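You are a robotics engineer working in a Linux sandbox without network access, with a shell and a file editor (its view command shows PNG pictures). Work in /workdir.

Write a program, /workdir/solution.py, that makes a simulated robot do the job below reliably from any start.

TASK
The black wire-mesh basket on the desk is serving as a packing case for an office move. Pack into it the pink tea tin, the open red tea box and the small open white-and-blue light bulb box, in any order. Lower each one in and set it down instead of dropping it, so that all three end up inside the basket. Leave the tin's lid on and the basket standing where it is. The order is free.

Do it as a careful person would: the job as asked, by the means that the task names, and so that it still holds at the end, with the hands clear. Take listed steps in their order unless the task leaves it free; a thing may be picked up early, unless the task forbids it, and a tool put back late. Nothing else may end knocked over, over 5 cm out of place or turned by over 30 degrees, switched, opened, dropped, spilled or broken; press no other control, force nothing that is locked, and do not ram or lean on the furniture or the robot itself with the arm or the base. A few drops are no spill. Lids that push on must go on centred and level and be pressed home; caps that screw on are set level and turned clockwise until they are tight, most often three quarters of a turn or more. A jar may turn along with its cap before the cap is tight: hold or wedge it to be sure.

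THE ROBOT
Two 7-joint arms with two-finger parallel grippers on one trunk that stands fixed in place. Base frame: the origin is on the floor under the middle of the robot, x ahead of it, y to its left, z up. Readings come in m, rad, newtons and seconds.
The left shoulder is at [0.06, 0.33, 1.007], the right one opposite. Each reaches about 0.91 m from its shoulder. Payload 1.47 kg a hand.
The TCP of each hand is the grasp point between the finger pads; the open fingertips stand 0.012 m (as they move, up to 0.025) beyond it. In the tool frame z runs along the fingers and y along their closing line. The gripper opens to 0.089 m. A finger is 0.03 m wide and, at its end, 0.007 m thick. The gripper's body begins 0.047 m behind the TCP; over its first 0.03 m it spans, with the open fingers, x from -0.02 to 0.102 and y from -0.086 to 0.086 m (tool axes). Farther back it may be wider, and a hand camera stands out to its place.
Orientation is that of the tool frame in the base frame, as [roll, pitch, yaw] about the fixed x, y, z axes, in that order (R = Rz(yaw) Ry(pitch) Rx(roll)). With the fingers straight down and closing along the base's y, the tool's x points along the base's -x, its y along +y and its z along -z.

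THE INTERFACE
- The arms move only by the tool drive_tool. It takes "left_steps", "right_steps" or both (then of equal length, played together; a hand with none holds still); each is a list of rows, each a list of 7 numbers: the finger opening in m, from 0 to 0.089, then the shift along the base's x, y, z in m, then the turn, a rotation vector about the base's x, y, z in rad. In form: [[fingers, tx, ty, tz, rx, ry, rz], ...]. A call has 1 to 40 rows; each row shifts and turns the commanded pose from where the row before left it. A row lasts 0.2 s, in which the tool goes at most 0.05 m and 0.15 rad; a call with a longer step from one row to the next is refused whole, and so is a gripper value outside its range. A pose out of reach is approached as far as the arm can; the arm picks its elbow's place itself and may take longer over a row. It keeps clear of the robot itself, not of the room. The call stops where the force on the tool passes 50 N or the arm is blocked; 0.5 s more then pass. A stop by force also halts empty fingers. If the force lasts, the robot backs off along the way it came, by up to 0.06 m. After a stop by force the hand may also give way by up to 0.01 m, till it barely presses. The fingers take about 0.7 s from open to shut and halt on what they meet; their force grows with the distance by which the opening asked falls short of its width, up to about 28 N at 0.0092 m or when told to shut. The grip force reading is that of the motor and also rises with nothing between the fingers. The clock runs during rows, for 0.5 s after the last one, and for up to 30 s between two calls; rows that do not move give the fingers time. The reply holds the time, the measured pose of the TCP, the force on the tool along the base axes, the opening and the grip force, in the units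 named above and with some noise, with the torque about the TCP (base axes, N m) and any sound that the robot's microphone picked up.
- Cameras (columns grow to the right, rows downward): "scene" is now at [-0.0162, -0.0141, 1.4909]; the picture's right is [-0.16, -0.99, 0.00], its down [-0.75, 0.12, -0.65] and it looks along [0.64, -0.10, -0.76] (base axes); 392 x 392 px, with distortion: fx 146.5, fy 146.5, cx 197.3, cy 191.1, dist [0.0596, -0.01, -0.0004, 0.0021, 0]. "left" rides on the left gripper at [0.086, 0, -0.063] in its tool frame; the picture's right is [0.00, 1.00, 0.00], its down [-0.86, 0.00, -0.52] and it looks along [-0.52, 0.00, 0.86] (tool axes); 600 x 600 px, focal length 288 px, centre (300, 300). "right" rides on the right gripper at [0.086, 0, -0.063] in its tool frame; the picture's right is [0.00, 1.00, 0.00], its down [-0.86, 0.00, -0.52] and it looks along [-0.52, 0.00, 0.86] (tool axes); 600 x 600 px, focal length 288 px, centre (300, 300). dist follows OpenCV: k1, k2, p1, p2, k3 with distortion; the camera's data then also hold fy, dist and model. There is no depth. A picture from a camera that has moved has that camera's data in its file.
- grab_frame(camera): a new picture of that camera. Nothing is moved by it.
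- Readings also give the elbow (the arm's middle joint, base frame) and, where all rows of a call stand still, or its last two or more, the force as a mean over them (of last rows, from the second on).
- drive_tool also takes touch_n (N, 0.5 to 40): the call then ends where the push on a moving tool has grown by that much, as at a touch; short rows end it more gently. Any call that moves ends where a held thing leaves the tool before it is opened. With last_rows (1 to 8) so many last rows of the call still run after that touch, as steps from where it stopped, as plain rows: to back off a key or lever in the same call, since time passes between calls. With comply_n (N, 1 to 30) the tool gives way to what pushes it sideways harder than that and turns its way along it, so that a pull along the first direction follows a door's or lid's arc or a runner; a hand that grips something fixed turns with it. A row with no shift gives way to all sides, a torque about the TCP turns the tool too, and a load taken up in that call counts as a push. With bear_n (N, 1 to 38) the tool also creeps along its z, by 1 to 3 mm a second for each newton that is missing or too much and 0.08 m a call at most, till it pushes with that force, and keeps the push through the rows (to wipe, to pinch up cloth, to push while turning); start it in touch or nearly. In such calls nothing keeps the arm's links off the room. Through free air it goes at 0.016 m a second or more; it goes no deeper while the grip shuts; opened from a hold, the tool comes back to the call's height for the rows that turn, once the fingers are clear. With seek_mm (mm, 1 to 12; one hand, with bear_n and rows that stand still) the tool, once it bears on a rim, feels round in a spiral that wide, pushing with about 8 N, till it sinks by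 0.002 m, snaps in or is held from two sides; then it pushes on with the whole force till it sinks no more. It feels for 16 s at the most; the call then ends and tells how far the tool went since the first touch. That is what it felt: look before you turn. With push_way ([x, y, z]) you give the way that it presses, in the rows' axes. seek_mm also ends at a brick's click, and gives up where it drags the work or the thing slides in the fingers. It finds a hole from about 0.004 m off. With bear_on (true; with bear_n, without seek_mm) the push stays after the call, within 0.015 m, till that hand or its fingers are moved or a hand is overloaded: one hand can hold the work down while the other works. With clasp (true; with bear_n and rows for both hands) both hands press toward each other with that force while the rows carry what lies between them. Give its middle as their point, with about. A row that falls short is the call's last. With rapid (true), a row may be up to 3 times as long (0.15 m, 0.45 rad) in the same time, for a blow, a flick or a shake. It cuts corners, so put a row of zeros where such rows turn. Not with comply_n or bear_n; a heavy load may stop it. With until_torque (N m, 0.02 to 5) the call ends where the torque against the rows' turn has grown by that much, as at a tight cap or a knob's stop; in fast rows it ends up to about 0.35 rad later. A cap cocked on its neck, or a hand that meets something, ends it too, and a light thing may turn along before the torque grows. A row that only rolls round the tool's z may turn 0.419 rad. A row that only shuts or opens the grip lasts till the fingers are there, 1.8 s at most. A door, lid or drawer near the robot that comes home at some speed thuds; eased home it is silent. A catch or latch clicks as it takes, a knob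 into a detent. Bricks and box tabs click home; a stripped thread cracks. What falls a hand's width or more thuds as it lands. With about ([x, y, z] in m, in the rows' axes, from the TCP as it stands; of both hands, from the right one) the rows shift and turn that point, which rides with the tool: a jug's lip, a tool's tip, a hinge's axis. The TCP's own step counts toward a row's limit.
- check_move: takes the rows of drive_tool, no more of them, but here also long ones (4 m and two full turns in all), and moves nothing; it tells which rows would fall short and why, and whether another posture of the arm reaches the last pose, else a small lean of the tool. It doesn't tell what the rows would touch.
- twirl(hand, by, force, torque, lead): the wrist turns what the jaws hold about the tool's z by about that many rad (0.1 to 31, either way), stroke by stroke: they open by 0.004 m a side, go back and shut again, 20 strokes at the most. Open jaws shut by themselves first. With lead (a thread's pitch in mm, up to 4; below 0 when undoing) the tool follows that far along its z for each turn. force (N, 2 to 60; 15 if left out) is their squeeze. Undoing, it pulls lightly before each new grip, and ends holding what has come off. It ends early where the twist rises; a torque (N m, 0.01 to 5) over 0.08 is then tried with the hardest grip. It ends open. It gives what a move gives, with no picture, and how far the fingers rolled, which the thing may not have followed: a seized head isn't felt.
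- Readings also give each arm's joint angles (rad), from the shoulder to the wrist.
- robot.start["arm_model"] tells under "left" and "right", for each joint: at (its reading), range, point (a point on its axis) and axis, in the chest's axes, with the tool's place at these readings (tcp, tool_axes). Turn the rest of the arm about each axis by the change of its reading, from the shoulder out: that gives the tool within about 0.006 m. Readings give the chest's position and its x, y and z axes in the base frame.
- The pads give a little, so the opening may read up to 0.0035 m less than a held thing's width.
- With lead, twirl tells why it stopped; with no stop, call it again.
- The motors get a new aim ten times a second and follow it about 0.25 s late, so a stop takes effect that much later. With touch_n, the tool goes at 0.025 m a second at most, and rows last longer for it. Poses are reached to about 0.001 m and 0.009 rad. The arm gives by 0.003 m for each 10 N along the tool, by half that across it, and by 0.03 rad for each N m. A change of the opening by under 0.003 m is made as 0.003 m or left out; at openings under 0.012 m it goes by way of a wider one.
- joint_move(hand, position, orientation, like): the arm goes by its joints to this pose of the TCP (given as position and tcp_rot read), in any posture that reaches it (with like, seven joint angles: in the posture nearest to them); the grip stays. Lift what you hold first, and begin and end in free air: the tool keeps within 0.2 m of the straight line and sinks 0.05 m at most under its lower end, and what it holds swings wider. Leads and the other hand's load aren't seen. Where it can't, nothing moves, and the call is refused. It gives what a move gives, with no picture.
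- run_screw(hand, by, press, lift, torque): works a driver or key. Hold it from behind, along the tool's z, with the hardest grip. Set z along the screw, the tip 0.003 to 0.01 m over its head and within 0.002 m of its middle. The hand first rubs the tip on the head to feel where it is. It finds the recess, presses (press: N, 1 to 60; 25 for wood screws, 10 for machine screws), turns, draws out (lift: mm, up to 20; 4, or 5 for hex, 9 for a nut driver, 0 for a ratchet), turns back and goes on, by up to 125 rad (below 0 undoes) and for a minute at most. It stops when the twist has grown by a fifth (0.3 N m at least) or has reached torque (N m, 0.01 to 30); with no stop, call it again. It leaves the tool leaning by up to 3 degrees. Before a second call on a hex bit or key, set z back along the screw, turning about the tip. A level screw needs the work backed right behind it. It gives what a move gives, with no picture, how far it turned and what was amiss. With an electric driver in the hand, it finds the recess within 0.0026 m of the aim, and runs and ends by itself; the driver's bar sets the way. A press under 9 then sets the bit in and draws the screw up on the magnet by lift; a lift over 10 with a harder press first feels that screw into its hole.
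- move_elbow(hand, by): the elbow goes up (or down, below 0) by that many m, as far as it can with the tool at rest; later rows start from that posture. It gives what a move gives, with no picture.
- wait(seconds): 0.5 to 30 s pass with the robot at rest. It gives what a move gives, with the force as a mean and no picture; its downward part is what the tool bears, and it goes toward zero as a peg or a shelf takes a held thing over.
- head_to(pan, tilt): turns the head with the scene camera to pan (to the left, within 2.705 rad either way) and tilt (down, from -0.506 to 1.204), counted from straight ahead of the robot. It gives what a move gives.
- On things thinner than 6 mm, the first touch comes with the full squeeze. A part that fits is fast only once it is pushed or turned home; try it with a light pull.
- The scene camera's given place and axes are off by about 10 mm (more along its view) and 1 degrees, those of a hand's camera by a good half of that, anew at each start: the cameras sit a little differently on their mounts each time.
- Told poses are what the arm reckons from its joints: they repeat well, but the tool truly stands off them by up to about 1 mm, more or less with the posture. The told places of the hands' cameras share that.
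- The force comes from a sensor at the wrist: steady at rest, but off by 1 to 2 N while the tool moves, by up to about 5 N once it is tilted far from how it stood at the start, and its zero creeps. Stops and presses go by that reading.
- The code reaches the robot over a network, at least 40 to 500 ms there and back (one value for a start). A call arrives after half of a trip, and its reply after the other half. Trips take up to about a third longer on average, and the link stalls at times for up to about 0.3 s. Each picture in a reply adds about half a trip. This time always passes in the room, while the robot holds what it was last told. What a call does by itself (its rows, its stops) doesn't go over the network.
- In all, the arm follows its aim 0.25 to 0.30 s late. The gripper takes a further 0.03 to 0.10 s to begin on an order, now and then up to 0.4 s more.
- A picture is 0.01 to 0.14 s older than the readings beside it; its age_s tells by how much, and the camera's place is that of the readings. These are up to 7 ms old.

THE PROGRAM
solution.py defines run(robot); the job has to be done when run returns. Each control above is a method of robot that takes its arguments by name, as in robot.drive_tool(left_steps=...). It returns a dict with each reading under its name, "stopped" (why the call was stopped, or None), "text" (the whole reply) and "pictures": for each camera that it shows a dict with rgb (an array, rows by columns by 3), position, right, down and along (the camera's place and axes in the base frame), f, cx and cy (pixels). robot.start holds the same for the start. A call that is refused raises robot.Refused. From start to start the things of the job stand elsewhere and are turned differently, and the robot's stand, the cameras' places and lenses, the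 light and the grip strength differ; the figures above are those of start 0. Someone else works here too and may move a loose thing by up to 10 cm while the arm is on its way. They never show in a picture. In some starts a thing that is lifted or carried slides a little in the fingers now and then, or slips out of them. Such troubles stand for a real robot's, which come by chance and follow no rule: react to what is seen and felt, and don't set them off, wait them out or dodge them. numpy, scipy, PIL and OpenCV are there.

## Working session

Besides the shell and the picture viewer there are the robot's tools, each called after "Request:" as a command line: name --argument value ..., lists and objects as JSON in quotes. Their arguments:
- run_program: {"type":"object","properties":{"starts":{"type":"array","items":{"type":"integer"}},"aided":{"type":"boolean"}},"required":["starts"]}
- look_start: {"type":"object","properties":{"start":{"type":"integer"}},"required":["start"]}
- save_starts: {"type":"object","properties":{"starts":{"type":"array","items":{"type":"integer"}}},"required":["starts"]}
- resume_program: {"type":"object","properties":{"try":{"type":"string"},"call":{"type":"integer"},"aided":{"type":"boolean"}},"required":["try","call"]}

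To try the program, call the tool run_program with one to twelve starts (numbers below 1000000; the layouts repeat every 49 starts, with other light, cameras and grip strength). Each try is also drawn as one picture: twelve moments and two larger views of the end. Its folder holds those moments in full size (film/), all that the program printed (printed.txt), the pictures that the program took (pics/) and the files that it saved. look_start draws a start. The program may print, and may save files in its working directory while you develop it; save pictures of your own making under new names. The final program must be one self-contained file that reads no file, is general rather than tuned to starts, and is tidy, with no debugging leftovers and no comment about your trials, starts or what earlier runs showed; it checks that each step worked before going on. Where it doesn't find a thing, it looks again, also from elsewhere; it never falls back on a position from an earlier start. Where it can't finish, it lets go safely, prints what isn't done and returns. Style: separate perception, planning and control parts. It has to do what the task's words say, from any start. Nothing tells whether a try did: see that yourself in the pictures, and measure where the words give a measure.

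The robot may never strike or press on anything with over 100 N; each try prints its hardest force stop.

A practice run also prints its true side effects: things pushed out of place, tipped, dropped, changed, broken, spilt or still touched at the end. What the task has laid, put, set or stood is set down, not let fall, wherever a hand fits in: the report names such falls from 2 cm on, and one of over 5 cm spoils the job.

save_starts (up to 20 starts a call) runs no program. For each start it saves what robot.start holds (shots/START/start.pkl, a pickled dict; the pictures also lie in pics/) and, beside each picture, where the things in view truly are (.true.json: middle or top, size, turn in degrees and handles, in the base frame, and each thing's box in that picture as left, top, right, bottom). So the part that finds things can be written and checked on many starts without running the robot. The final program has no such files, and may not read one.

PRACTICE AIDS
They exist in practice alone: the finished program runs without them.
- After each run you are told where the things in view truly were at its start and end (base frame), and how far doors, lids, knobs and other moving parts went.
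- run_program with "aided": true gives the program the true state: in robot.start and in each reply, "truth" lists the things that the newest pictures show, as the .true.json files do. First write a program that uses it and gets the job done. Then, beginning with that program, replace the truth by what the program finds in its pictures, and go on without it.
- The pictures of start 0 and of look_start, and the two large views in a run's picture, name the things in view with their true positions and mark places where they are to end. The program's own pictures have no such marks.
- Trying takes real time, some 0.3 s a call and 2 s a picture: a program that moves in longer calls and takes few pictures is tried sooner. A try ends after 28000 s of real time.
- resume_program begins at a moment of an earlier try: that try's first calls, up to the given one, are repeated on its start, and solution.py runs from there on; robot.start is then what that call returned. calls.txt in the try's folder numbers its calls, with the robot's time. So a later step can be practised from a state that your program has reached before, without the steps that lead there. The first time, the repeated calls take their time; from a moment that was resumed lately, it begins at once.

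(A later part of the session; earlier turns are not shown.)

```bash
cd /workdir && cat src/c_plan.py
```

```text
# =============================================================================
# Planning
#
# A hand's pose is (x, y, z, yaw, pitch): the TCP, the heading of the camera's
# side of the tool, and the swing of the fingers from plumb toward that heading.
# Where a pose is too far for the arm, the tool also leans outward as needed.
# =============================================================================

PACK, SHIFT, TURN, TIP = "pack", "shift", "turn", "tip"
CARRY_HEIGHT = BASKET_RIM + 0.15
USABLE_REACH, USABLE_TWIST, LEAST_WRIST_BEND = 0.632, 2.85, 0.25
GRIP_DEPTHS = (0.032, 0.024, 0.015)
STRAIGHT_RISE, SWERVE_RISE = 0.045, 0.08
SIDE_ROOM = 0.007
AMPLE_ROOM, FAIR_ROOM, LEAST_ROOM = 0.020, 0.007, 0.001
RELAY_COST, LID_LIFT_COST, GOOD_ENOUGH = 2.0, 10.0, 2.5
TIP_DEPTH, TIP_BEHIND, TIP_FOOT = 0.009, 0.012, 0.035
TIP_ANGLE, TIP_SWING, TIP_TWISTS = 1.535, 0.66, np.linspace(-np.pi / 4, np.pi / 4, 7)
FOREARM_BALLS = np.vstack([grid(np.linspace(0, 0.32, 17), (0.0,), (ARM_RADIUS,)),
                           grid(np.linspace(0, 0.14, 8), (0.07,), (0.036,)),
                           grid((0.0,), (-0.025, 0.035), (0.038,))])
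PALM_POINTS = np.vstack([grid((-0.02, 0.02), (-0.05, -0.025, 0, 0.025, 0.05), (-0.047,)),
                         grid((-0.04, 0.04), (-0.035, 0, 0.035), (-0.08,)),
                         grid((0.06, 0.08, 0.102), (-0.02, 0, 0.02), (-0.047,)),
                         grid((0.102,), (-0.02, 0.02), (-0.08,))])
FINGER_PROFILE = ((0.0, FINGERTIP), (0.007, FINGERTIP), (0.013, -0.015),
                  (0.022, -0.03), (0.0415, -0.047), (0.0415, -0.07))
SKIN = np.array([f for f in grid(np.linspace(-1, 1, 5), np.linspace(-1, 1, 5), (-1, 1))
                 if np.abs(f[:2]).max() == 1])


def bearing(side, xy):
    """Heading from a shoulder to points."""
    offset = np.asarray(xy)[..., :2] - SHOULDER[side][:2]
    return np.arctan2(offset[..., 1], offset[..., 0])


def span(side, xy):
    return np.linalg.norm(np.asarray(xy)[..., :2] - SHOULDER[side][:2], axis=-1)


def nearer_side(xy):
    return min(SIDES, key=lambda side: span(side, xy))


def upright_axes(yaw, pitch):
    """Tool axes (columns) without any lean."""
    angles = np.stack(np.broadcast_arrays(np.pi, -np.asarray(pitch), yaw), -1)
    return Rotation.from_euler("xyz", angles).as_matrix()


def forearm_way(side, wrists, kink=FOREARM_KINK):
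    """Direction of the forearm toward each place of the wrist, with the elbow up."""
    out = wrists - SHOULDER[side]
    length = np.linalg.norm(out, axis=1)
    bend = np.arccos(np.clip((FOREARM ** 2 + length ** 2 - UPPER_ARM ** 2) / (2 * FOREARM * length), -1, 1))
    slope = bend + kink - np.arcsin(out[:, 2] / length)
    return np.c_[unit(out[:, :2]) * np.cos(slope)[:, None], -np.sin(slope)]


def wrist_of(side, poses, axes):
    """The wrist lies behind the tool and a little aside, toward the elbow."""
    finger_way = axes[:, :, 2]
    wrists = flanges = poses[:, :3] - WRIST_BACK * finger_way
    for _ in range(3):
        way = forearm_way(side, wrists)
        wrists = flanges - WRIST_ASIDE * unit(way - finger_way * (way * finger_way).sum(1, keepdims=True))
    return wrists


def out_of_reach(side, poses, axes):
    return np.linalg.norm(wrist_of(side, poses, axes) - SHOULDER[side], axis=1) > USABLE_REACH


def comfortable(side, poses):
    """Whether the arm reaches poses without a lean, with its wrist bent downward and not wound up."""
    axes = upright_axes(poses[:, 3], poses[:, 4])
    way = forearm_way(side, wrist_of(side, poses, axes))
    bend = (np.cross(way, axes[:, :, 2]) * unit(np.cross([0, 0, 1], way))).sum(1)
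    twist = np.abs(poses[:, 3] - bearing(side, poses))
    return ~out_of_reach(side, poses, axes) & (bend > LEAST_WRIST_BEND) & (twist < USABLE_TWIST)


def tool_axes(side, poses):
    """Tool axes of poses, with the least outward lean that brings each within reach."""
    axes = upright_axes(poses[:, 3], poses[:, 4])
    far = np.flatnonzero(out_of_reach(side, poses, axes))
    if len(far):
        leans = np.linspace(0.01, 1.0, 100)
        hinges = np.c_[heading(bearing(side, poses[far]) - np.pi / 2), np.zeros(len(far))]
        turns = Rotation.from_rotvec((hinges[:, None] * leans[:, None]).reshape(-1, 3)).as_matrix()
        leaning = turns @ np.repeat(axes[far], len(leans), 0)
        still_far = out_of_reach(side, np.repeat(poses[far], len(leans), 0), leaning).reshape(len(far), -1)
        still_far[:, -1] = False
        axes[far] = leaning.reshape(len(far), -1, 3, 3)[np.arange(len(far)), still_far.argmin(1)]
    return axes


def arm_balls(side, poses, axes):
    """Centres and radii of balls that fill the forearm, its outward bow, and the wrist."""
    wrists = wrist_of(side, poses, axes)
    back = -forearm_way(side, wrists, FOREARM_KINK - FOREARM_SAG)
    outward = OUTWARD[side] * unit(np.cross(back, [0, 0, 1]))
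    forearm = wrists[:, None] + FOREARM_BALLS[:, :1] * back[:, None] + FOREARM_BALLS[:, 1:2] * outward[:, None]
    neck = poses[:, None, :3] - np.linspace(0.10, WRIST_BACK, 6)[:, None] * axes[:, None, :, 2]
    return np.concatenate([forearm, neck], 1), np.r_[FOREARM_BALLS[:, 2], [ARM_RADIUS] * 6]


def hand_points(opening):
    """Points on the hand's surface, in the tool frame."""
    fingers = [(x, way * (opening / 2 + out), z)
               for x in (-0.015, 0.015) for way in (-1, 1) for out, z in FINGER_PROFILE]
    return np.vstack([fingers, PALM_POINTS])


def basket_distance(points, centre, inside):
    """Distance of points from the basket's wall, negative on its wrong side."""
    radial = np.linalg.norm(points[..., :2] - centre, axis=-1) - FOOT_RADIUS
    height = points[..., 2] - DESK
    flare, depth = RIM_RADIUS - FOOT_RADIUS, BASKET_RIM - DESK
    share = np.clip((radial * flare + height * depth) / (flare ** 2 + depth ** 2), 0, 1)
    distance = np.hypot(radial - share * flare, height - share * depth)
    wrong = (share < 1) & ((radial > share * flare) == inside)
    return np.where(wrong, -distance, distance) - 0.003


@dataclass(frozen=True)
class Grip:
    """How a thing sits in a hand: its edges (along the hand's heading, across the jaws,
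    upright), the hand's pitch, and the TCP's place ahead of its middle and under its top."""
    size: tuple
    pitch: float
    ahead: float
    depth: float

    @property
    def snug_opening(self):
        return min(FULL_OPENING, self.size[1] + 2 * SIDE_ROOM)

    @property
    def own_box(self):
        return Box(-self.ahead, 0.0, 0.0, self.size, self.depth - self.size[2])

    @property
    def fits_palm(self):
        return self.own_box.distance(PALM_POINTS @ upright_axes(0.0, self.pitch).T).min() > FAIR_ROOM

    @property
    def lowest_in_basket(self):
        """The least height of the TCP at which the wrist is still above the rim."""
        return BASKET_RIM + ARM_RADIUS + FAIR_ROOM - WRIST_BACK * np.cos(self.pitch)

    def poses(self, places, base):
        """Hand poses that have the thing resting at places (x, y, hand's yaw) on a level."""
        xy = places[:, :2] + self.ahead * heading(places[:, 2])
        z = np.full(len(places), base + self.size[2] - self.depth)
        return np.c_[xy, z, places[:, 2], np.full(len(places), self.pitch)]

    def in_tool(self, fractions):
        """Points of the thing in the tool frame."""
        return self.own_box.points(fractions) @ upright_axes(0.0, self.pitch)

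    def turned(self, swing=np.pi / 2):
        """The grip after a quarter turn that brings the gripped end up, with the hand swinging so far along."""
        way = -np.sign(self.ahead)
        long, _, high = self.size
        return Grip(self.size[::-1], self.pitch - way * swing,
                    way * (high / 2 - self.depth), long / 2 - abs(self.ahead))


@dataclass(frozen=True)
class Station:
    """A hand's pose at a thing or at a place for it. The way up from it begins straight
    and then swerves by so much in x and y."""
    side: str
    grip: Grip
    pose: np.ndarray
    opening: float
    swerve: np.ndarray
    cost: float = 0.0

    @property
    def box(self):
        x, y = self.pose[:2] - self.grip.ahead * heading(self.pose[3])
        return Box(x, y, self.pose[3], self.grip.size, self.pose[2] + self.grip.depth - self.grip.size[2])

    def risen(self, rise):
        aside = self.swerve * np.clip((rise - STRAIGHT_RISE) / SWERVE_RISE, 0, 1)
        return self.pose + np.r_[aside, rise, 0, 0]

    @property
    def overhead(self):
        return self.risen(CARRY_HEIGHT - self.pose[2])

    @property
    def way_up(self):
        return [self.risen(STRAIGHT_RISE), self.risen(STRAIGHT_RISE + SWERVE_RISE), self.overhead]

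    def following(self, old, new):
        """The same station for a thing that has turned out to stand a little differently."""
        turn = new.yaw - old.yaw
        xy = new.xy + self.grip.ahead * heading(self.pose[3] + turn)
        return replace(self, pose=np.r_[xy, self.pose[2], self.pose[3] + turn, self.pose[4]])

    def landed_at(self, pose):
        """The same station after a touch-down at a pose; a small rise means that the thing slid in the fingers."""
        rise = pose[2] - self.pose[2]
        slide = rise if -0.01 < rise < self.grip.depth + FINGERTIP else 0.0
        return replace(self, pose=pose, grip=replace(self.grip, depth=self.grip.depth - slide))

    def tipping(self, twist):
        """Poses that twist the gripped thing on the spot and roll it over the far edge of its foot, and the station
        at their end. The hand swings along until the thing is past its balance; from there it pivots in the fingers."""
        box, way = self.box, -np.sign(self.grip.ahead)
        yaws = box.yaw + np.linspace(0, twist, 6)
        twisting = self.grip.poses(grid((box.x,), (box.y,), yaws), box.base)
        behind, above = TIP_FOOT + abs(self.grip.ahead), self.pose[2] - box.base
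        tilts = np.linspace(0, TIP_ANGLE, 21)[1:]
        advance = behind * (1 - np.cos(tilts)) + above * np.sin(tilts)
        rise = behind * np.sin(tilts) - above * (1 - np.cos(tilts))
        rolling = twisting[-1] + np.c_[np.outer(way * advance, heading(yaws[-1])), rise,
                                       0 * tilts, -way * np.minimum(tilts, TIP_SWING)]
        grip = self.grip.turned(TIP_SWING)
        end = replace(self, grip=grip, pose=raised(rolling[-1], box.base + grip.size[2] - grip.depth))
        return np.vstack([twisting[1:]] * int(abs(twist) > 0.01) + [rolling]), end


@dataclass(frozen=True)
class Move:
    """One handling of a thing, with the rough cost of all that is then needed to get it into the basket."""
    kind: str
    grasp: Station
    cost: float
    twist: float = 0.0


def raised(pose, z):
    return np.r_[pose[:2], z, pose[3:]]


def by_cost(options):
    return sorted(options, key=lambda option: option.cost)


def cheapest(options):
    return min(filter(None, options), key=lambda option: option.cost, default=None)


def cost_of(option):
    return option.cost if option else np.inf


def tightness(room):
    return 100 * max(AMPLE_ROOM - room, 0) + 200 * max(FAIR_ROOM - room, 0) if room > LEAST_ROOM else np.inf


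class Planner:
    """Chooses moves, grips and places for a thing that keep hand, arm and load clear of all that the scene knows of."""

    def __init__(self, scene, name):
        self.scene, self.name = scene, name
        self.others = scene.others(name)
        self.packed = [box for box in self.others if scene.in_basket(box)]
        self.slots = {}

    def clearance(self, points, inside):
        """Distance of points from the basket's wall and the other things."""
        return np.min([basket_distance(points, self.scene.basket, inside)]
                      + [box.distance(points) for box in self.others], 0)

    def room(self, station, poses, laden=True):
        """Least free distance at each pose, and how deep the hand dips into the clutter."""
        box = station.box
        inside = self.scene.in_basket(box)
        axes = tool_axes(station.side, poses)
        hand, load = (poses[:, None, :3] + np.einsum("nij,kj->nki", axes, points)
                      for points in (hand_points(station.opening), station.grip.in_tool(SKIN)))
        arm, radii = arm_balls(station.side, poses, axes)
        gaps = [self.clearance(hand, inside), self.clearance(arm, inside) - radii, hand[..., 2] - DESK + 0.008]
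        if laden:
            brush = 0.0 if inside else 0.012
            gaps += [basket_distance(load, self.scene.basket, inside) + brush]
            gaps += [other.distance(load) + brush for other in self.others if other.top > box.base + 0.01]
        return np.concatenate(gaps, 1).min(1), 0.0 if inside else self.scene.clutter.dip(hand).max()

    def way_cost(self, station, lead_in=(), laden=True):
        """How risky and awkward a station is, with the poses that lead to it and its whole way up."""
        side, grip, pose = station.side, station.grip, station.pose
        way = [*lead_in, *map(station.risen, np.arange(0, CARRY_HEIGHT - pose[2], 0.02))]
        rooms, dip = self.room(station, np.array(way), laden)
        twist = abs(pose[3] - bearing(side, pose))
        return (tightness(rooms.min()) + 20 * dip + 1.5 * abs(grip.pitch) + 25 * (GRIP_DEPTHS[0] - grip.depth)
                + 0.5 * max(twist - 1.8, 0) + 5 * max(twist - 2.6, 0) + 5 * max(span(side, pose) - 0.6, 0)
                + 4 * self.scene.mishaps_near(side, pose))

    def stations(self, side, grip, places, base, opening, swerve=np.zeros(2), keep=4):
        """The best of the places (x, y, yaw) as stations."""
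        ahead = bearing(side, places)
        poses = grip.poses(np.c_[places[:, :2], ahead + wrap(places[:, 2] - ahead)], base)
        poses = poses[comfortable(side, poses) & comfortable(side, poses + [0, 0, STRAIGHT_RISE, 0, 0])]
        if not len(poses):
            return []
        found = [Station(side, grip, pose, opening, swerve) for pose in poses]
        rooms, _ = self.room(found[0], poses)
        found = [replace(found[i], cost=self.way_cost(found[i]))
                 for i in np.argsort(-rooms)[:keep] if rooms[i] > LEAST_ROOM]
        return by_cost(station for station in found if station.cost < np.inf)

    def grasps(self, box, grips, skews=(0.0,)):
        """Stations for taking a thing with each of the grips (pitch, share of its half length ahead, depth)."""
        away = box.xy - self.scene.basket
        swerve = unit(away) * 0.04 * (FOOT_RADIUS < np.linalg.norm(away) < 0.24)
        found = []
        for quarter, (pitch, ahead, depth) in itertools.product((0, 1), grips):
            grip = Grip((box.size[quarter], box.size[1 - quarter], box.size[2]), pitch, ahead, depth)
            spare = FULL_OPENING - grip.size[1]
            if spare < 0.006 or abs(ahead) > grip.size[0] / 2 - 0.015 or not grip.fits_palm:
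                continue
            for side, skew in itertools.product(SIDES, skews):
                if abs(skew) < 14 * spare:
                    places = np.array([(box.x, box.y, box.yaw + skew + (quarter + half) * np.pi / 2) for half in (0, 2)])
                    opening = min(grip.snug_opening + 0.04 * abs(skew) + 0.02 * (len(skews) == 1), FULL_OPENING)
                    found += [replace(station, cost=station.cost + 3 * abs(skew) + 30 * abs(ahead))
                              for station in self.stations(side, grip, places, box.base, opening, swerve)]
        return by_cost(found)

    def plain_grasps(self, box):
        return self.grasps(box, grid(np.linspace(-0.5, 0.5, 5), (0.0,), GRIP_DEPTHS))

    def awkward_grasps(self, box):
        """Steep, off the middle or askew. The tin is only taken near its middle, clear of its lid."""
        offsets = (-0.015, 0.015) if self.name == TIN else (-0.035, -0.015, 0.015, 0.035)
        return self.grasps(box, grid(np.linspace(-0.75, 0.75, 7), offsets, GRIP_DEPTHS[2:]), (0.0, -0.2, 0.2, -0.36, 0.36))

    def turning_grasps(self, box):
        """Grasps slanting over one end of a thing, from which the hand can turn it to rest as it is to be packed."""
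        reach = (max(box.size) if self.name == BULB else min(box.size[:2])) / 2 - GRIP_DEPTHS[1]
        grips = [(way * pitch, -way * reach, 0.02) for way in (-1, 1) for pitch in (0.65, 0.785, 0.92)]
        return [grasp for grasp in self.grasps(box, grips)
                if self.rests_right(grasp.grip.size[::-1]) and grasp.grip.turned().fits_palm]

    def rests_right(self, size):
        """The bulb box is packed standing, the others lying."""
        return (size[2] == max(size)) == (self.name == BULB)

    def basket_spots(self):
        """The level to pack on, yaws, and (spot, cost) pairs: the middle of the floor, or of the highest packed thing."""
        if not self.packed:
            away = heading(bearing(nearer_side(self.scene.basket), self.scene.basket))
            spots = [(self.scene.basket + shift * away, 25 * shift) for shift in (0.0, 0.01, 0.02)]
            return BASKET_FLOOR, np.arange(12) * np.pi / 6, spots
        support = max(self.packed, key=lambda box: box.top)
        inward = unit(self.scene.basket - support.xy)
        spots = [(support.xy + shift * inward, 150 * shift) for shift in (0.0, 0.008, 0.016)]
        return support.top, support.yaw + np.arange(4) * np.pi / 2, spots

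    def slot(self, side, grip):
        """The best station for setting the held thing down in the basket, or None."""
        if (side, grip) not in self.slots:
            level, yaws, spots = self.basket_spots()
            self.slots[side, grip] = cheapest(
                replace(station, cost=station.cost + cost) for (x, y), cost in spots
                for station in self.stations(side, grip, grid((x,), (y,), yaws), level, grip.snug_opening))
        return self.slots[side, grip]

    def packing(self, grasps):
        """The best move with which one arm takes the thing and packs it, or None."""
        best = None
        for grasp in grasps[:24]:
            slot = grasp.cost < cost_of(best) and self.slot(grasp.side, grasp.grip)
            best = cheapest([best, slot and Move(PACK, grasp, grasp.cost + slot.cost)])
        return best

    def tipping_cost(self, grasp, twist):
        """How risky it is to lay the tin on its side from a grasp."""
        arc, end = grasp.tipping(twist)
        lying, clutter = end.box, self.scene.clutter
        lane = replace(lying, size=(lying.size[0], *SIZE[TIN][1:])).points(SKIN)
        inland, bare = clutter.inland(lying.middle), clutter.bare_round(lane).min()
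        room = self.clearance(np.vstack([lane, replace(grasp.box, yaw=lying.yaw).points(SKIN)]), False).min()
        cost = tightness(room - 0.008) + tightness(bare) / 2 + 40 * max(0.07 - inland, 0) + 1.5 * abs(twist)
        if cost < np.inf and inland > 0.035 and end.grip.fits_palm and comfortable(grasp.side, arc).all():
            return cost + self.way_cost(end, arc[::2], laden=False)
        return np.inf

    def tipping(self, box):
        """The best move that lays the standing tin on its side, or None."""
        grips = [(way * pitch, -way * TIP_BEHIND, TIP_DEPTH) for way in (-1, 1) for pitch in np.linspace(0, TIP_SWING, 4)]
        moves = by_cost(Move(TIP, grasp, grasp.cost + self.tipping_cost(grasp, twist), twist)
                        for grasp in self.grasps(box, grips) for twist in TIP_TWISTS)
        best, ends = None, []
        for move in moves:
            lying = move.grasp.tipping(move.twist)[1].box
            if move.cost < cost_of(best) and all(np.linalg.norm(lying.xy - xy) > 0.01 for xy in ends):
                ends.append(lying.xy)
                grasps = self.plain_grasps(lying)
                onward = min(cost_of(self.packing(grasps)), cost_of(cheapest(grasps)) + RELAY_COST + GOOD_ENOUGH / 2)
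                best = cheapest([best, replace(move, cost=move.cost + onward)])
        return best if cost_of(best) < np.inf else None

    def prospect(self, box):
        """Roughly, the cost of getting the thing into the basket from a spot of the desk."""
        if self.rests_right(box.size):
            return cost_of(self.packing(self.plain_grasps(box)))
        return cost_of(self.tipping(box) if self.name == TIN else cheapest(self.turning_grasps(box)))

    def desk_spots(self, side, packer, size, near):
        """Free spots of the desk that both arms reach, the handiest first."""
        spots = grid(np.arange(0.36, 0.72, 0.02), np.arange(-0.6, 0.61, 0.02))
        radius = np.hypot(*size[:2]) / 2
        spans = np.stack([span(side, spots), span(packer, spots)])
        from_basket = np.linalg.norm(spots - self.scene.basket, axis=1) - radius
        from_things = np.min([np.ones(len(spots))] + [
            box.distance(np.c_[spots, np.full(len(spots), box.middle[2])]) for box in self.others], 0) - radius
        inland = self.scene.clutter.inland(spots)
        free = ((spans.max(0) < 0.72) & (spans.min(0) > 0.33) & (from_basket > 0.14) & (from_things > 0.03)
                & (inland > 0.06) & (self.scene.clutter.bare_round(spots) > radius))
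        cost = (np.maximum(spans.max(0) - 0.6, 0) + np.maximum(0.21 - from_basket, 0) + np.maximum(0.09 - from_things, 0)
                + 0.6 * np.maximum(0.11 - inland, 0) + 0.03 * np.linalg.norm(spots - near, axis=1))
        return best_apart(spots[free], -cost[free], 5, 0.035)

    def staging(self, side, grip, near):
        """A station at which to leave the held thing on the desk, with the cost of all that follows; or None."""
        best = None
        for packer in sorted(SIDES, key=lambda arm: span(arm, self.scene.basket)):
            for spot in self.desk_spots(side, packer, grip.size, near):
                middle = (bearing(side, spot) + bearing(packer, spot)) / 2
                places = np.array([(*spot, middle + turn) for turn in np.linspace(-2.4, 2.4, 9)])
                for station in self.stations(side, grip, places, DESK, FULL_OPENING, keep=9)[:3]:
                    if station.cost < cost_of(best):
                        best = cheapest([best, replace(station, cost=station.cost + self.prospect(station.box))])
                if cost_of(best) < GOOD_ENOUGH + 1.5 * abs(grip.pitch):
                    return best
        return best if cost_of(best) < np.inf else None

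    def destination(self, kind, grasp):
        """Where to set the thing down after taking it, or None."""
        if kind == PACK:
            return self.slot(grasp.side, grasp.grip)
        return self.staging(grasp.side, grasp.grip.turned() if kind == TURN else grasp.grip, grasp.pose[:2])

    def relay(self, kind, grasps, best, penalty):
        """The better of a move and the best one that leaves the thing elsewhere on the desk."""
        for side in SIDES:
            for grasp in [grasp for grasp in grasps if grasp.side == side][:2]:
                station = grasp.cost + penalty < cost_of(best) and self.destination(kind, grasp)
                if station:
                    best = cheapest([best, Move(kind, grasp, grasp.cost + penalty + station.cost)])
                    break
        return best

    def next_move(self, box):
        """The best next move for the thing, or None."""
        grasps = self.plain_grasps(box)
        if cost_of(cheapest(grasps)) > 1.5:
            grasps = by_cost(grasps + self.awkward_grasps(box))
        if self.rests_right(box.size):
            return self.relay(SHIFT, grasps, self.packing(grasps), RELAY_COST)
        if self.name == TIN:
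            return self.relay(SHIFT, grasps, self.tipping(box), LID_LIFT_COST)
        return self.relay(SHIFT, grasps, self.relay(TURN, self.turning_grasps(box), None, 0.0), 4 * RELAY_COST)


def camera_pose(place, yaw, pitch):
    """The hand's pose that has its camera at a place."""
    return np.r_[place - upright_axes(yaw, pitch) @ CAMERA_ON_TOOL, yaw, pitch]


DESK_TOURS = (
    ((0.45, 0.40, 1.32, -1.2, 0.30), (0.52, 0.15, 1.32, -0.3, 0.55),
     (0.42, 0.33, 1.30, 0.0, 0.80), (0.52, 0.50, 1.28, 1.0, 0.35)),
    ((0.42, 0.05, 1.30, -0.6, 0.70), (0.64, 0.22, 1.28, -0.3, 0.60),
     (0.64, 0.46, 1.28, 0.3, 0.60), (0.42, 0.64, 1.28, 0.6, 0.65)))


def desk_tour(side, tour):
    """Poses from which a hand's camera sees its half of the desk; tours give the left camera's place, yaw and pitch."""
    outward = OUTWARD[side]
    return [camera_pose([x, y * outward, z], yaw * outward, pitch) for x, y, z, yaw, pitch in tour]


def tour_round(side, xy, spread):
    """Poses from which a hand's camera looks down on a spot from three sides."""
    poses = []
    for out, aside in ((-0.5, -1.0), (0.5, 0.0), (-0.5, 1.0)):
        radius = np.clip(span(side, xy) + out * spread, 0.38, 0.68)
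        angle = np.clip(bearing(side, xy) + aside * spread / radius, -1.1, 1.1)
        poses.append(camera_pose(np.r_[SHOULDER[side][:2] + radius * heading(angle), 1.28], angle, 0.55))
    return poses
```

```bash
cd /workdir && cat src/d_ctrl.py src/e_job.py src/dev.py
```

```text
# =============================================================================
# Control
# =============================================================================

ROW_SHIFT, ROW_TURN, ROWS_PER_CALL = 0.045, 0.135, 40
CARRY_SHIFT, GENTLE_SHIFT, LANDING_SHIFT = 0.035, 0.005, 0.0025
TOUCH_FORCE = 3.5
LEAST_SQUEEZE, THINNEST = 0.0015, 0.014


class Hand:
    """One arm with its gripper and camera."""

    def __init__(self, robot, side):
        self.robot, self.side = robot, side
        self.reading = robot.start
        self.opening = FULL_OPENING
        self.mount, self.cast = None, None
        yaw = np.arctan2(self.axes[1, 0], self.axes[0, 0])
        way = np.sign(robot.start["arm_model"][side]["axis"][6][2])
        wound = bearing(side, self.position) + way * self.read("joint angles")[6]
        self.pose = np.r_[self.position, wound + wrap(yaw - wound), 0.0]

    def read(self, what):
        return self.reading[f"{self.side}_{what}"]

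    @property
    def position(self):
        return np.array(self.read("position"))

    @property
    def axes(self):
        return Rotation.from_euler("xyz", self.read("tcp_rot")).as_matrix()

    @property
    def gap(self):
        return self.read("finger_gap")

    def holds(self, grip):
        """Whether something of the right width keeps the fingers from closing as far as they were told."""
        return self.gap - self.opening > LEAST_SQUEEZE and -THINNEST < self.gap - grip.size[1] < 0.005

    def drive(self, rows, **options):
        rows = [[float(self.opening), *map(float, row)] for row in rows]
        try:
            self.reading = self.robot.drive_tool(**{f"{self.side}_steps": rows}, **options)
        except self.robot.Refused:
            return False
        return self.reading["stopped"] is None

    def sample_path(self, waypoints, shift):
        """Poses from here through the waypoints, near enough to each other to be rows."""
        poses, start = [], np.r_[self.position, self.pose[3:]]
        for end in waypoints:
            count = int(np.linalg.norm(end[:3] - start[:3]) / shift) + 1
            while True:
                leg = np.linspace(start, end, count + 1)
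                axes = Rotation.from_matrix(tool_axes(self.side, leg))
                if (axes[1:] * axes[:-1].inv()).magnitude().max() < ROW_TURN or count > 100:
                    break
                count += 1 + count // 8
            poses.extend(leg[1:])
            start = end
        return np.array(poses)

    def move(self, *waypoints, shift=ROW_SHIFT, **options):
        """Goes through the waypoints; tells whether it got to the last."""
        poses = self.sample_path([np.array(waypoint, float) for waypoint in waypoints], shift)
        axes = Rotation.from_matrix(tool_axes(self.side, poses))
        places = np.vstack([self.position, poses[:, :3]])
        turns = Rotation.concatenate([Rotation.from_matrix([self.axes]), axes])
        rows = []
        for row in np.c_[np.diff(places, axis=0), (turns[1:] * turns[:-1].inv()).as_rotvec()]:
            parts = int(np.linalg.norm(row[3:]) / 0.145) + 1
            rows += [row / parts] * parts
        ran = all(self.drive(rows[first:first + ROWS_PER_CALL], **options)
                  for first in range(0, len(rows), ROWS_PER_CALL))
        off = (np.linalg.norm(poses[:, :3] - self.position, axis=1)
               + 0.1 * (axes * Rotation.from_matrix(self.axes).inv()).magnitude())
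        arrived = ran and off[-1] < 0.012
        self.pose = poses[-1] if arrived else np.r_[self.position, poses[np.argmin(off), 3:]]
        return arrived

    def feel(self, *waypoints, shift=GENTLE_SHIFT):
        """Goes slowly through the waypoints and stops at a touch; tells whether the way was free."""
        return self.move(*waypoints, shift=shift, touch_n=TOUCH_FORCE)

    def retrace(self, station, shift=CARRY_SHIFT):
        """Goes up along what is left of a station's way."""
        ahead = [pose for pose in station.way_up if pose[2] > self.pose[2] + 0.002]
        return self.move(*ahead or [station.overhead], shift=shift)

    def travel(self, pose, shift=ROW_SHIFT):
        """Goes to a pose that is higher than all things on the desk, first straight up if need be."""
        low = self.pose[2] < BASKET_RIM + 0.1
        return self.move(*[raised(self.pose, CARRY_HEIGHT)] * int(low), pose, shift=shift)

    def park(self):
        outward = OUTWARD[self.side]
        rest = np.array([0.30, 0.47 * outward, 1.22, 0.3 * outward, 0.2])
        if np.abs(self.pose - rest).max() > 0.02:
            self.travel(rest)

    def set_fingers(self, opening):
        self.opening = opening
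        self.drive([np.zeros(6)] * 3)
        if opening > 0 and self.gap < opening - 0.003:
            self.drive([np.zeros(6)] * 3)

    def look(self, load=None):
        view = View(self.robot.grab_frame(camera=self.side)["pictures"][self.side], self.gap, load)
        if self.mount is not None:
            view.seat(self.mount)
            view.cast = self.cast
        return view

    def look_from(self, poses):
        """A view from each of the poses; the first such tour also calibrates the camera."""
        self.opening = FULL_OPENING
        views = []
        for pose in poses:
            self.travel(pose)
            views.append(self.look())
        if self.mount is None:
            self.mount, self.cast = calibrate(views), colour_cast(views)
            for view in views:
                view.cast = self.cast
        return views


# =============================================================================
# The job
# =============================================================================

TRIES_PER_THING, CHOOSY_TRIES = 10, 5
HOVER, JUST_ABOVE = 0.11, 0.035
OVERTRAVEL = 0.014
PINCH, TIP_FORCE = 0.004, 12.0


class Setback(Exception):
    """A step did not work out and the hand is empty; the job looks round a spot and carries on."""

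    def __init__(self, what, spot):
        super().__init__(what)
        self.spot = spot[:2]


class Job:
    """Packs the things one by one, with one arm at work at a time."""

    def __init__(self, robot):
        self.hands = {side: Hand(robot, side) for side in SIDES}
        self.scene = Scene()
        self.set_in = set()
        self.tries = dict.fromkeys(PACKING_ORDER, 0)

    def call(self, side):
        """The hand of that side, with the other one out of its way."""
        for other in set(SIDES) - {side}:
            self.hands[other].park()
        return self.hands[side]

    def survey(self):
        """Looks over the whole desk, and again from elsewhere if anything is missing."""
        views = []
        for tour, least in zip(DESK_TOURS, (SURE_QUALITY, FAIR_QUALITY)):
            for side in ("right", "left"):
                views += self.call(side).look_from(desk_tour(side, tour))
            self.scene.survey(views, least)
            if len(self.scene.boxes) == len(SIZE):
                break

    def look_again(self, name, spot):
        """Looks round a spot, and into the basket if that is near; then, if need be, over the whole desk."""
        scene = self.scene
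        known = {name, *scene.boxes}
        from_basket = np.linalg.norm(spot - scene.basket)
        views = []
        for xy, spread in [(spot, 0.14)] + [(scene.basket, 0.06)] * int(from_basket < 0.2):
            views += self.call(nearer_side(xy)).look_from(tour_round(nearer_side(xy), xy, spread))
        scene.follow_basket(views, 0.2)
        scene.review(views, area_round(spot, 0.25), FAIR_QUALITY)
        if known - set(scene.boxes):
            self.survey()

    def give_up(self, hand, station, what):
        """Draws the empty hand up from a station that proved bad."""
        self.scene.note_mishap(station)
        hand.retrace(station)
        raise Setback(what, station.pose)

    def reach_round(self, hand, name, grasp):
        """Brings the open hand down round a thing, correcting its aim from pictures on the way."""
        hand.opening = grasp.opening
        if not (hand.travel(grasp.overhead) and hand.move(grasp.risen(grasp.grip.depth + HOVER), shift=CARRY_SHIFT)):
            self.give_up(hand, grasp, f"the hand did not get to the {name}")
        for rises in ((grasp.grip.depth + JUST_ABOVE,), (STRAIGHT_RISE, 0.0), ()):
            expected, views = self.scene.boxes[name], [hand.look()]
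            moved = self.scene.moved_neighbour(name, views) if self.scene.refit(name, views) else name
            if moved:
                hand.retrace(grasp)
                raise Setback(f"the {moved} is not where it was", self.scene.boxes[moved].xy)
            if rises:
                grasp = grasp.following(expected, self.scene.boxes[name])
                if not hand.feel(*map(grasp.risen, rises)):
                    self.give_up(hand, grasp, f"the hand met something on its way round the {name}")
        return grasp

    def close_on(self, hand, name, grasp, opening):
        hand.set_fingers(opening)
        if not hand.holds(grasp.grip):
            hand.set_fingers(grasp.opening)
            self.give_up(hand, grasp, f"the fingers did not close properly on the {name}")

    def abandon(self, hand, name, station, what):
        """Opens the hand and draws it up from a thing whose place is no longer known."""
        del self.scene.boxes[name]
        hand.set_fingers(station.opening)
        hand.travel(raised(hand.pose, CARRY_HEIGHT))
        raise Setback(what, hand.position)

    def check_hold(self, hand, name, station):
        if not hand.holds(station.grip):
            self.abandon(hand, name, station, f"the {name} slipped out of the fingers")

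    def lower(self, hand, name, station, choosy):
        """Carries the held thing to a station and feels its way down. Returns the station as it
        turned out; or None, with the thing held up again, if it didn't come to rest about there."""
        arrived = hand.travel(station.overhead, CARRY_SHIFT)
        self.check_hold(hand, name, station)
        if self.scene.in_basket(station.box) and self.scene.follow_basket([hand.look(station.grip.in_tool(CORNERS))], 0.11):
            return None
        if arrived:
            lowest = min(station.pose[2] - OVERTRAVEL, station.grip.lowest_in_basket)
            touched = (not hand.feel(*station.way_up[1::-1], station.risen(0.02))
                       or not hand.feel(raised(station.pose, lowest), shift=LANDING_SHIFT))
            self.check_hold(hand, name, station)
            landed = station.landed_at(hand.pose)
            if touched and (landed.box.base < station.box.base + 0.01 or not choosy and landed.box.top < BASKET_RIM):
                return landed
        self.scene.note_mishap(station)
        hand.retrace(station)
        self.check_hold(hand, name, station)
        return None

    def let_go(self, hand, name, station):
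        """Frees the thing, draws the hand up and checks that the thing rests where it was put."""
        self.scene.boxes[name] = station.box
        hand.set_fingers(station.opening)
        hand.move(station.risen(STRAIGHT_RISE), shift=CARRY_SHIFT / 3)
        hand.move(station.risen(station.grip.depth + HOVER), shift=CARRY_SHIFT)
        views = [hand.look()]
        hand.retrace(station)
        if not self.scene.refit(name, views + [hand.look()], 2 * SAME_PLACE):
            raise Setback(f"the {name} does not rest as it was put", station.pose)

    def put_back(self, hand, name, grasp):
        landed = self.lower(hand, name, grasp, choosy=False)
        if not landed:
            hand.feel(raised(hand.pose, DESK))
        self.let_go(hand, name, landed or grasp.landed_at(hand.pose))

    def tip(self, hand, name, grasp, twist):
        """Lays a standing thing on its side without lifting it, in a grip light enough for it to pivot."""
        self.close_on(hand, name, grasp, grasp.grip.size[1] - PINCH)
        arc, end = grasp.tipping(twist)
        if not hand.move(*arc, touch_n=TIP_FORCE):
            self.scene.note_mishap(grasp)
            self.abandon(hand, name, grasp, f"the {name} did not tip over freely")
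        self.let_go(hand, name, end)

    def carry(self, hand, name, grasp, kind):
        """Lifts a thing and sets it down in the basket or at a handier spot; failing that, puts it back."""
        self.close_on(hand, name, grasp, 0.0)
        hand.retrace(grasp)
        self.check_hold(hand, name, grasp)
        for _ in range(3):
            station = Planner(self.scene, name).destination(kind, grasp)
            landed = station and self.lower(hand, name, station, kind != PACK or self.tries[name] <= CHOOSY_TRIES)
            if landed:
                if kind == PACK:
                    self.set_in.add(name)
                self.let_go(hand, name, landed)
                return
        self.put_back(hand, name, grasp)
        raise Setback(f"the way down was not free for the {name}", self.scene.basket)

    def make(self, name, move):
        hand = self.call(move.grasp.side)
        grasp = self.reach_round(hand, name, move.grasp)
        if move.kind == TIP:
            self.tip(hand, name, grasp, move.twist)
        else:
            self.carry(hand, name, grasp, move.kind)

    def is_packed(self, name):
        return name in self.scene.boxes and self.scene.in_basket(self.scene.boxes[name])

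    def next_move(self):
        """(name, move) for the first thing in the packing order that can be moved on, or None."""
        for name in PACKING_ORDER:
            done = name in self.set_in and self.is_packed(name)
            if name in self.scene.boxes and self.tries[name] < TRIES_PER_THING and not done:
                move = Planner(self.scene, name).next_move(self.scene.boxes[name])
                if move:
                    return name, move
        return None

    def pack(self):
        self.survey()
        while step := self.next_move():
            name, move = step
            self.tries[name] += 1
            try:
                self.make(name, move)
            except Setback as setback:
                print(f"Looking again: {setback}.")
                self.look_again(name, setback.spot)

    def finish(self):
        for hand in self.hands.values():
            hand.park()
        for name in PACKING_ORDER:
            if not self.is_packed(name):
                print(f"Not done: the {name} is not seen in the basket.")


def run(robot):
    job = Job(robot)
    job.pack()
    job.finish()


# ---- development recorder
import pickle, traceback, time as _time
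class Recorder:
    def __init__(s, robot):
        s.r = robot; s.start = robot.start; s.Refused = robot.Refused; s.log = [('start', {}, s.strip(robot.start))]; s.t = 0; s.truth = {}
    def strip(s, r):
        r = dict(r)
        if 'pictures' in r: r['pictures'] = {c: {k: v for k, v in p.items() if k != 'rgb'} for c, p in r['pictures'].items()}
        return r
    def __getattr__(s, n):
        def f(**k):
            r = getattr(s.r, n)(**k); s.log.append((n, k, s.strip(r))); s.t = r.get('time') or s.t
            if 'truth' in r and n == 'grab_frame': s.truth.update({t['name']: t for t in r['truth']})
            if r.get('stopped') and 'changed by as much' not in r['stopped']: note('STOP', r['stopped'][:150])
            for l in r.get('text', '').split('\n'):
                if l.startswith('heard') or 'short' in l: note(l[:200])
            return r
        return f
def note(*a): print(f'{REC.t:6.1f} #{len(REC.log)-1}', *a, file=DEV)
def show(x):
    if isinstance(x, Box): return f'Box({x.x:.3f},{x.y:.3f},{np.degrees(x.yaw):.0f},h{x.size[2]},b{x.base:.3f})'
    if isinstance(x, Station): return f'{x.side}{np.round(x.pose,3)} d{x.grip.depth:.4f} a{x.grip.ahead:.3f} cost{x.cost:.1f}'
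    if isinstance(x, Move): return f'{x.kind} tw{x.twist:.2f} c{x.cost:.1f} '+show(x.grasp)
    if isinstance(x, Hand): return f'{x.side}@{np.round(x.position,3)} gap{x.gap}'
    if isinstance(x, (list, tuple)): return '[' + ','.join(map(show, x)) + ']'
    if isinstance(x, View): return 'v'
    if isinstance(x, (float, np.ndarray)): return str(np.round(x, 3))
    return str(x)
def err(sc, n):
    if n not in sc.boxes: return 'nobox'
    b = sc.boxes[n]; t = REC.truth.get(n)
    return show(b) + (f" err{np.round((b.xy-t['centre'][:2])*1000)} tilt{t['tilt']} z{t['centre'][2]}" if t else '')
def trace(cls, name, after=None):
    f = getattr(cls, name)
    def g(self, *a, **k):
        r = f(self, *a, **k); note(name, show([x for x in a if not isinstance(x, list)]), '->', show(r), after(self, *a) if after else ''); return r
    setattr(cls, name, g)
trace(Scene, 'refit', lambda s, n, *a: err(s, n)); trace(Scene, 'seek', lambda s, n, *a: err(s, n)); trace(Scene, 'survey', lambda s, *a: show(s.basket))
trace(Scene, 'follow_basket', lambda s, *a: show(s.basket)); trace(Job, 'next_move'); trace(Job, 'lower'); trace(Job, 'close_on'); trace(Job, 'tip'); trace(Scene, 'locate')
_cand = candidates
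def candidates(*a):
    r = _cand(*a); note('  cand', a[0], round(a[3], 3), show(r[:4])); return r
_sb = Setback.__init__
def _init(s, what, spot): note('SETBACK', what, show(spot)); _sb(s, what, spot)
Setback.__init__ = _init
_run = run
def run(robot):
    global REC, DEV
    REC = Recorder(robot); DEV = open('dev.txt', 'w', buffering=1)
    try: _run(REC)
    except Exception: print(traceback.format_exc()[-900:])
    finally: pickle.dump(REC.log, open('log.pkl', 'wb'))
```

```bash
cd /workdir && cat src/b1_view.py src/b2_fit.py
```

```text
# =============================================================================
# Perception
# =============================================================================

DESK_AREA = ((0.30, 1.15), (-1.0, 1.0))
FINGER_OUTLINE = ((0.0, 0.018), (0.008, 0.018), (0.015, -0.015), (0.038, -0.045), (0.0, -0.045))
PALM_ROW = 520
FAINT_EDGE = 0.06
WOOD_TONES = np.array([0.33, 0.48])


def plane_points(area, step, z=DESK):
    """A level lattice of points; rows run along x, columns along y."""
    x, y = np.meshgrid(np.arange(*area[0], step), np.arange(*area[1], step), indexing="ij")
    return np.stack([x, y, np.full_like(x, z)], -1)


def pick(image, pixels):
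    """An image's values at pixel positions of any shape; zero outside it."""
    flat = pixels.reshape(-1, 2).astype(np.float32)
    padded = np.vstack([flat, np.zeros((1024 - len(flat) % 1024, 2), np.float32)]).reshape(-1, 1024, 2)
    values = cv2.remap(image, padded, None, cv2.INTER_LINEAR).reshape(-1, *image.shape[2:])
    return values[:len(flat)].reshape(pixels.shape[:-1] + image.shape[2:])


def ramp(values, low, high):
    return np.clip((values - low) / (high - low), 0, 1)


def blur(image, sigma):
    return cv2.GaussianBlur(image, (0, 0), sigma)


class View:
    """A hand camera's picture, corrected for the camera's seat on its mount and for its colour cast."""

    def __init__(self, picture, gap=FULL_OPENING, load=None):
        self.rgb = picture["rgb"]
        self.focal = picture["f"]
        self.centre = np.array([picture["cx"], picture["cy"]]) - 0.5
        self.told_place = np.array(picture["position"], float)
        self.told_axes = np.stack([picture["right"], picture["down"], picture["along"]], 1)
        self.gap, self.load = gap, load
        self.cast = np.zeros(2)
        self.seat(np.zeros(6))

    def seat(self, mount):
        self.place = self.told_place + self.told_axes @ mount[:3]
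        self.axes = self.told_axes @ Rotation.from_rotvec(mount[3:]).as_matrix()

    def project(self, points):
        local = (points - self.place) @ self.axes
        return self.centre + self.focal * local[..., :2] / np.maximum(local[..., 2:], 1e-3)

    def on_desk(self, pixels):
        rays = np.c_[(pixels - self.centre) / self.focal, np.ones(len(pixels))] @ self.axes.T
        return self.place + rays * (DESK - self.place[2]) / np.minimum(rays[:, 2:], -1e-3)

    def from_tool(self, points):
        return self.told_place + (points - CAMERA_ON_TOOL) @ CAMERA_AXES @ self.told_axes.T

    def blank(self, mask, points, margin=3):
        """Clears, in a mask, the outline of a convex body."""
        outline = cv2.convexHull(self.project(points).clip(-3000, 3000).astype(np.int32))
        cv2.fillConvexPoly(mask, outline, 0)
        cv2.polylines(mask, [outline], True, 0, 2 * margin)

    def past_fingers(self, margin=3):
        """Mask of what neither the hand nor its load (corners in the tool frame) covers."""
        mask = np.ones(self.rgb.shape[:2], np.uint8)
        mask[PALM_ROW:] = 0
        for way in (-1, 1):
            finger = np.array([(x, way * (self.gap / 2 + out), z) for x in (-0.016, 0.016) for out, z in FINGER_OUTLINE])
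            self.blank(mask, self.from_tool(finger), margin)
        if self.load is not None:
            self.blank(mask, self.from_tool(self.load), 4 * margin)
        return mask

    @property
    def tones(self):
        """Log brightness, red over green, and green over blue."""
        red, green, blue = cv2.split(np.log(blur(self.rgb.astype(np.float32), 0.8) + 6))
        return (red + green + blue) / 3, red - green - float(self.cast[0]), green - blue - float(self.cast[1])

    @cached_property
    def colours(self):
        """How far (0 to 1) each pixel is anything but desk wood, the tin's pink, and the tea box's red."""
        _, warm, yellow = self.tones
        rosy = ramp(warm - 0.7 * yellow, 0.15, 0.30)
        wood = ramp(warm - 0.25 * yellow, 0.07, 0.16) * ramp(yellow, 0.05, 0.15) * (1 - rosy)
        red = ramp(warm, 0.75, 0.95)
        return cv2.merge([1 - wood, rosy * (1 - red) * (1 - ramp(yellow, 0.0, 0.12)), red])

    @cached_property
    def edges(self):
        """Strength (0 to 1) times the cosine and the sine of twice the direction across each edge."""
        tones = cv2.merge(self.tones) * np.float32([1.0, 2.0, 1.5])
        across, down = (cv2.Sobel(tones, -1, *way, scale=1 / 8) for way in ((1, 0), (0, 1)))
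        xx, yy, xy = (across * across).sum(2), (down * down).sum(2), (across * down).sum(2)
        return cv2.merge([xx - yy, 2 * xy]) / (xx + yy + FAINT_EDGE ** 2)[..., None]


def desk_matches(first, second, reach):
    """Pairs of desk points at which two views show the same bit of texture."""
    step, half = 0.002, 9
    points = plane_points(DESK_AREA, step)
    textures, shared = [], np.ones(points.shape[:2], np.uint8)
    for view in (first, second):
        pixels = view.project(points)
        shade = pick(np.log(view.rgb.mean(2, dtype=np.float32) + 8), pixels)
        textures.append(blur(shade, 0.8) - blur(shade, 5))
        shared &= pick(view.past_fingers(25), pixels)
    shared = cv2.erode(shared, np.ones((21, 21), np.uint8), borderValue=0)
    wide = half + reach
    shared[:wide], shared[-wide:], shared[:, :wide], shared[:, -wide:] = 0, 0, 0, 0
    corners = cv2.goodFeaturesToTrack(textures[0], 150, 0.002, 8, mask=shared, blockSize=9)
    pairs = []
    for col, row in [] if corners is None else corners[:, 0].astype(int):
        fit = cv2.matchTemplate(textures[1][row - wide:row + wide + 1, col - wide:col + wide + 1],
                                textures[0][row - half:row + half + 1, col - half:col + half + 1],
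                                cv2.TM_CCOEFF_NORMED)
        i, j = np.unravel_index(fit.argmax(), fit.shape)
        if fit[i, j] > 0.75 and 0 < min(i, j) and max(i, j) < 2 * reach:
            shift = [i + vertex(fit[i - 1:i + 2, j]) - reach, j + vertex(fit[i, j - 1:j + 2]) - reach, 0]
            pairs.append((points[row, col], points[row, col] + step * np.array(shift)))
    return np.array(pairs).reshape(-1, 2, 3)


def vertex(three):
    """Where the parabola through three evenly spaced values peaks, from the middle one."""
    return (three[0] - three[2]) / min(2 * (three[0] - 2 * three[1] + three[2]), -1e-9)


def colour_cast(views):
    """How much redder and yellower than usual a camera's views show the desk's wood."""
    points = plane_points(((0.45, 0.80), (-0.6, 0.6)), 0.005)
    samples = []
    for view in views:
        pixels = view.project(points)
        samples.append(pick(cv2.merge(view.tones[1:]), pixels)[pick(view.past_fingers(), pixels) > 0])
    return np.median(np.vstack(samples), 0) - WOOD_TONES


def calibrate(views):
    """A camera's seat on its mount (shift, turn): the one at which its views agree about the desk top."""
    mount = np.zeros(6)
    for reach, tolerances in ((25, (0.01, 0.003, 0.001)), (5, (0.0005,))):
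        matches = []
        for first, second in itertools.combinations(views, 2):
            pairs = desk_matches(first, second, reach)
            matches.append((first, second, first.project(pairs[:, 0]), second.project(pairs[:, 1])))

        def misfit(trial, tolerance):
            for view in views:
                view.seat(trial)
            errors = []
            for first, second, here, there in matches:
                spot = first.on_desk(here)
                error = (second.on_desk(there) - spot)[:, :2]
                across = unit(np.cross(second.place - first.place, spot - first.place)[:, :2])
                errors += [(error * across).sum(1), (error * across[:, ::-1] * [1, -1]).sum(1)]
            errors = np.concatenate(errors) / tolerance
            return np.r_[np.sign(errors) * np.sqrt(np.log1p(errors ** 2)), trial / 0.01]

        for tolerance in tolerances:
            mount = least_squares(misfit, mount, x_scale=0.01, args=(tolerance,), max_nfev=40).x
        for view in views:
            view.seat(mount)
    return mount


class Evidence:
    """What one view says about outlines near a point, leaving out what is known to stand in front."""

    def __init__(self, view, near, screens=(), basket=None):
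        self.view = view
        self.scale = view.focal / np.linalg.norm(near - view.place)
        self.mask = view.past_fingers()
        for box in screens:
            if np.linalg.norm(box.middle - view.place) < np.linalg.norm(near - view.place):
                view.blank(self.mask, box.points(CORNERS), 1)
        if basket is not None:
            rim = ring(basket, RIM_RADIUS, BASKET_RIM - 0.004, 48)
            for piece in np.stack([rim, np.roll(rim, 1, 0)], 1):
                depth = ((piece - view.place) @ view.axes[:, 2]).min()
                if depth > 0.03:
                    view.blank(self.mask, piece, int(0.007 * view.focal / depth))
        self.slack, self.smeared = None, None

    def field(self, slack):
        """Edges and the slope of 'not wood', smeared over so many metres."""
        if slack != self.slack:
            sigma = max(slack * self.scale, 0.7)
            solid = self.view.colours[..., 0]
            slope = [cv2.Sobel(solid, -1, *way, scale=2.5 * np.hypot(sigma, 1) / 8) for way in ((1, 0), (0, 1))]
            layers = np.dstack([self.view.edges * np.hypot(sigma / 1.5, 1), *slope])
            self.slack, self.smeared = slack, blur(layers.astype(np.float32) * self.mask[..., None], sigma)
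        return self.smeared

    def along(self, pixels, normals, slack):
        """At points of a supposed outline: the edge along it, the step from thing to wood outward, the mask."""
        values = pick(self.field(slack), pixels)
        x, y = normals[..., 0], normals[..., 1]
        return (values[..., 0] * (x * x - y * y) + values[..., 1] * 2 * x * y,
                -values[..., 2] * x - values[..., 3] * y, pick(self.mask, pixels))

    def colours_at(self, points):
        """Sums, over the last axis but one of the points, of the three colours and of what is visible."""
        pixels = self.view.project(points)
        visible = pick(self.mask, pixels)[..., None].astype(np.float32)
        return np.concatenate([pick(self.view.colours, pixels) * visible, visible], -1).sum(-2)


def ring(centre, radius, z, count):
    around = radius * heading(np.arange(count) * 2 * np.pi / count)
    xy = np.asarray(centre)[..., None, :] + around
    return np.concatenate([xy, np.full(xy.shape[:-1] + (1,), z)], -1)


def placed(points, places):
    """Points of a thing's own frame for each of its places (x, y, yaw)."""
    cos, sin = np.cos(places[:, 2:]), np.sin(places[:, 2:])
    x, y, z = points.T
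    return np.stack([places[:, :1] + cos * x - sin * y, places[:, 1:2] + sin * x + cos * y, z + 0 * cos], -1)


EDGE_MIDDLES = np.array([f for f in grid(*[(-1, 0, 1)] * 3) if np.abs(f).sum() == 2])
EDGE_WAYS = 1 - np.abs(EDGE_MIDDLES)
CORE = grid((-0.7, 0, 0.7), (-0.7, 0, 0.7), (-0.6, 0.1, 0.8))
# For each thing, standing and lying, as pictures show it: its own height; how far its top edges, its
# long corners and its bottom edges lie within its hull; how far its middle is sunk below the hull's.
OUTLINES = {(TIN, True): (0.1135, 0.0023, 0.0070, 0.0028, 0.0), (TIN, False): (0.116, 0.0040, 0.0070, 0.0040, 0.0025),
            (BULB, True): (0.120, 0.0035, 0.0013, 0.0012, 0.0), (BULB, False): (0.120, 0.0024, 0.0013, 0.0024, 0.0),
            (TEA, True): (0.080, 0.0045, 0.0020, 0.0010, 0.0), (TEA, False): (0.080, 0.0028, 0.0020, 0.0028, 0.0)}


class Outline:
    """The edges of a thing that rests on one of its faces."""

    def __init__(self, name, size, base):
        self.size, self.base = tuple(size), base
        own_up = np.array(size) == SIZE[name][2]
        height, top, corner, bottom, sunk = OUTLINES[name, bool(own_up[2])]
        self.half = np.where(own_up, height, size) / 2
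        self.middle = np.array([0, 0, base + self.half[2] - sunk])
        end = EDGE_MIDDLES @ own_up
        insets = np.select([end > 0, end < 0], [top, bottom], corner)
        middles = self.middle + EDGE_MIDDLES * (self.half - insets[:, None] * ~own_up)
        self.ends = [middles + way * EDGE_WAYS * self.half for way in (-0.72, 0.72)]

    def match(self, evidence, places, slack, count=6):
        """For each place: how well the picture shows this outline, and the share of it that is in sight."""
        view = evidence.view
        ends = [view.project(placed(end, places)) for end in self.ends]
        offset = view.place[:2] - places[:, :2]
        eye = np.c_[(offset * heading(places[:, 2])).sum(1), (offset * heading(places[:, 2] + np.pi / 2)).sum(1),
                    np.full(len(places), view.place[2] - self.middle[2])]
        faces = (eye[:, None] * EDGE_MIDDLES > self.half).sum(-1)
        run = ends[1] - ends[0]
        normals = unit(run[..., ::-1] * [1, -1])
        inside = view.project(placed(self.middle[None], places))
        normals *= np.sign(((ends[0] - inside) * normals).sum(-1, keepdims=True))
        pixels = ends[0][:, :, None] + run[:, :, None] * ((np.arange(count) + 0.5) / count)[:, None]
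        edge, step, visible = (v.mean(2) for v in evidence.along(pixels, normals[:, :, None], slack))
        weights = np.linalg.norm(run, axis=-1) * (faces > 0)
        weights /= weights.sum(1, keepdims=True) + 1e-9
        return (weights * (edge + 0.7 * step * (faces == 1))).sum(1), (weights * visible).sum(1)

    def support(self, evidences, places, slack, count=6):
        return sum(self.match(evidence, places, slack, count)[0] for evidence in evidences)

    def settle(self, evidences, place, strides=(0.004, 0.002, 0.001, 0.0004)):
        """The nearby place that the pictures support best."""
        steps = grid(*[np.arange(-2, 3)] * 3) * [1, 1, 1 / self.half[:2].max()]
        for stride in strides:
            trials = place + stride * steps
            place = trials[np.argmax(self.support(evidences, trials, max(stride, 0.001), 10))]
        return place

    def colours(self, evidences, places):
        """Shares of the silhouette that are not wood, pink and red, and the number of views of it."""
        core = placed(self.middle + CORE * self.half, places)
        sums = sum(evidence.colours_at(core) for evidence in evidences)
        return np.c_[sums[:, :3] / (sums[:, 3:] + 1), sums[:, 3] / len(CORE)]

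    def quality(self, evidences, place):
        """Mean match over what is in sight, and how many whole views that amounts to."""
        match, sight = np.sum([self.match(evidence, place[None], 0.001, 16) for evidence in evidences], 0)[:, 0]
        return match / (sight + 0.1), sight

    def box(self, place):
        return Box(*place, self.size, self.base)
```

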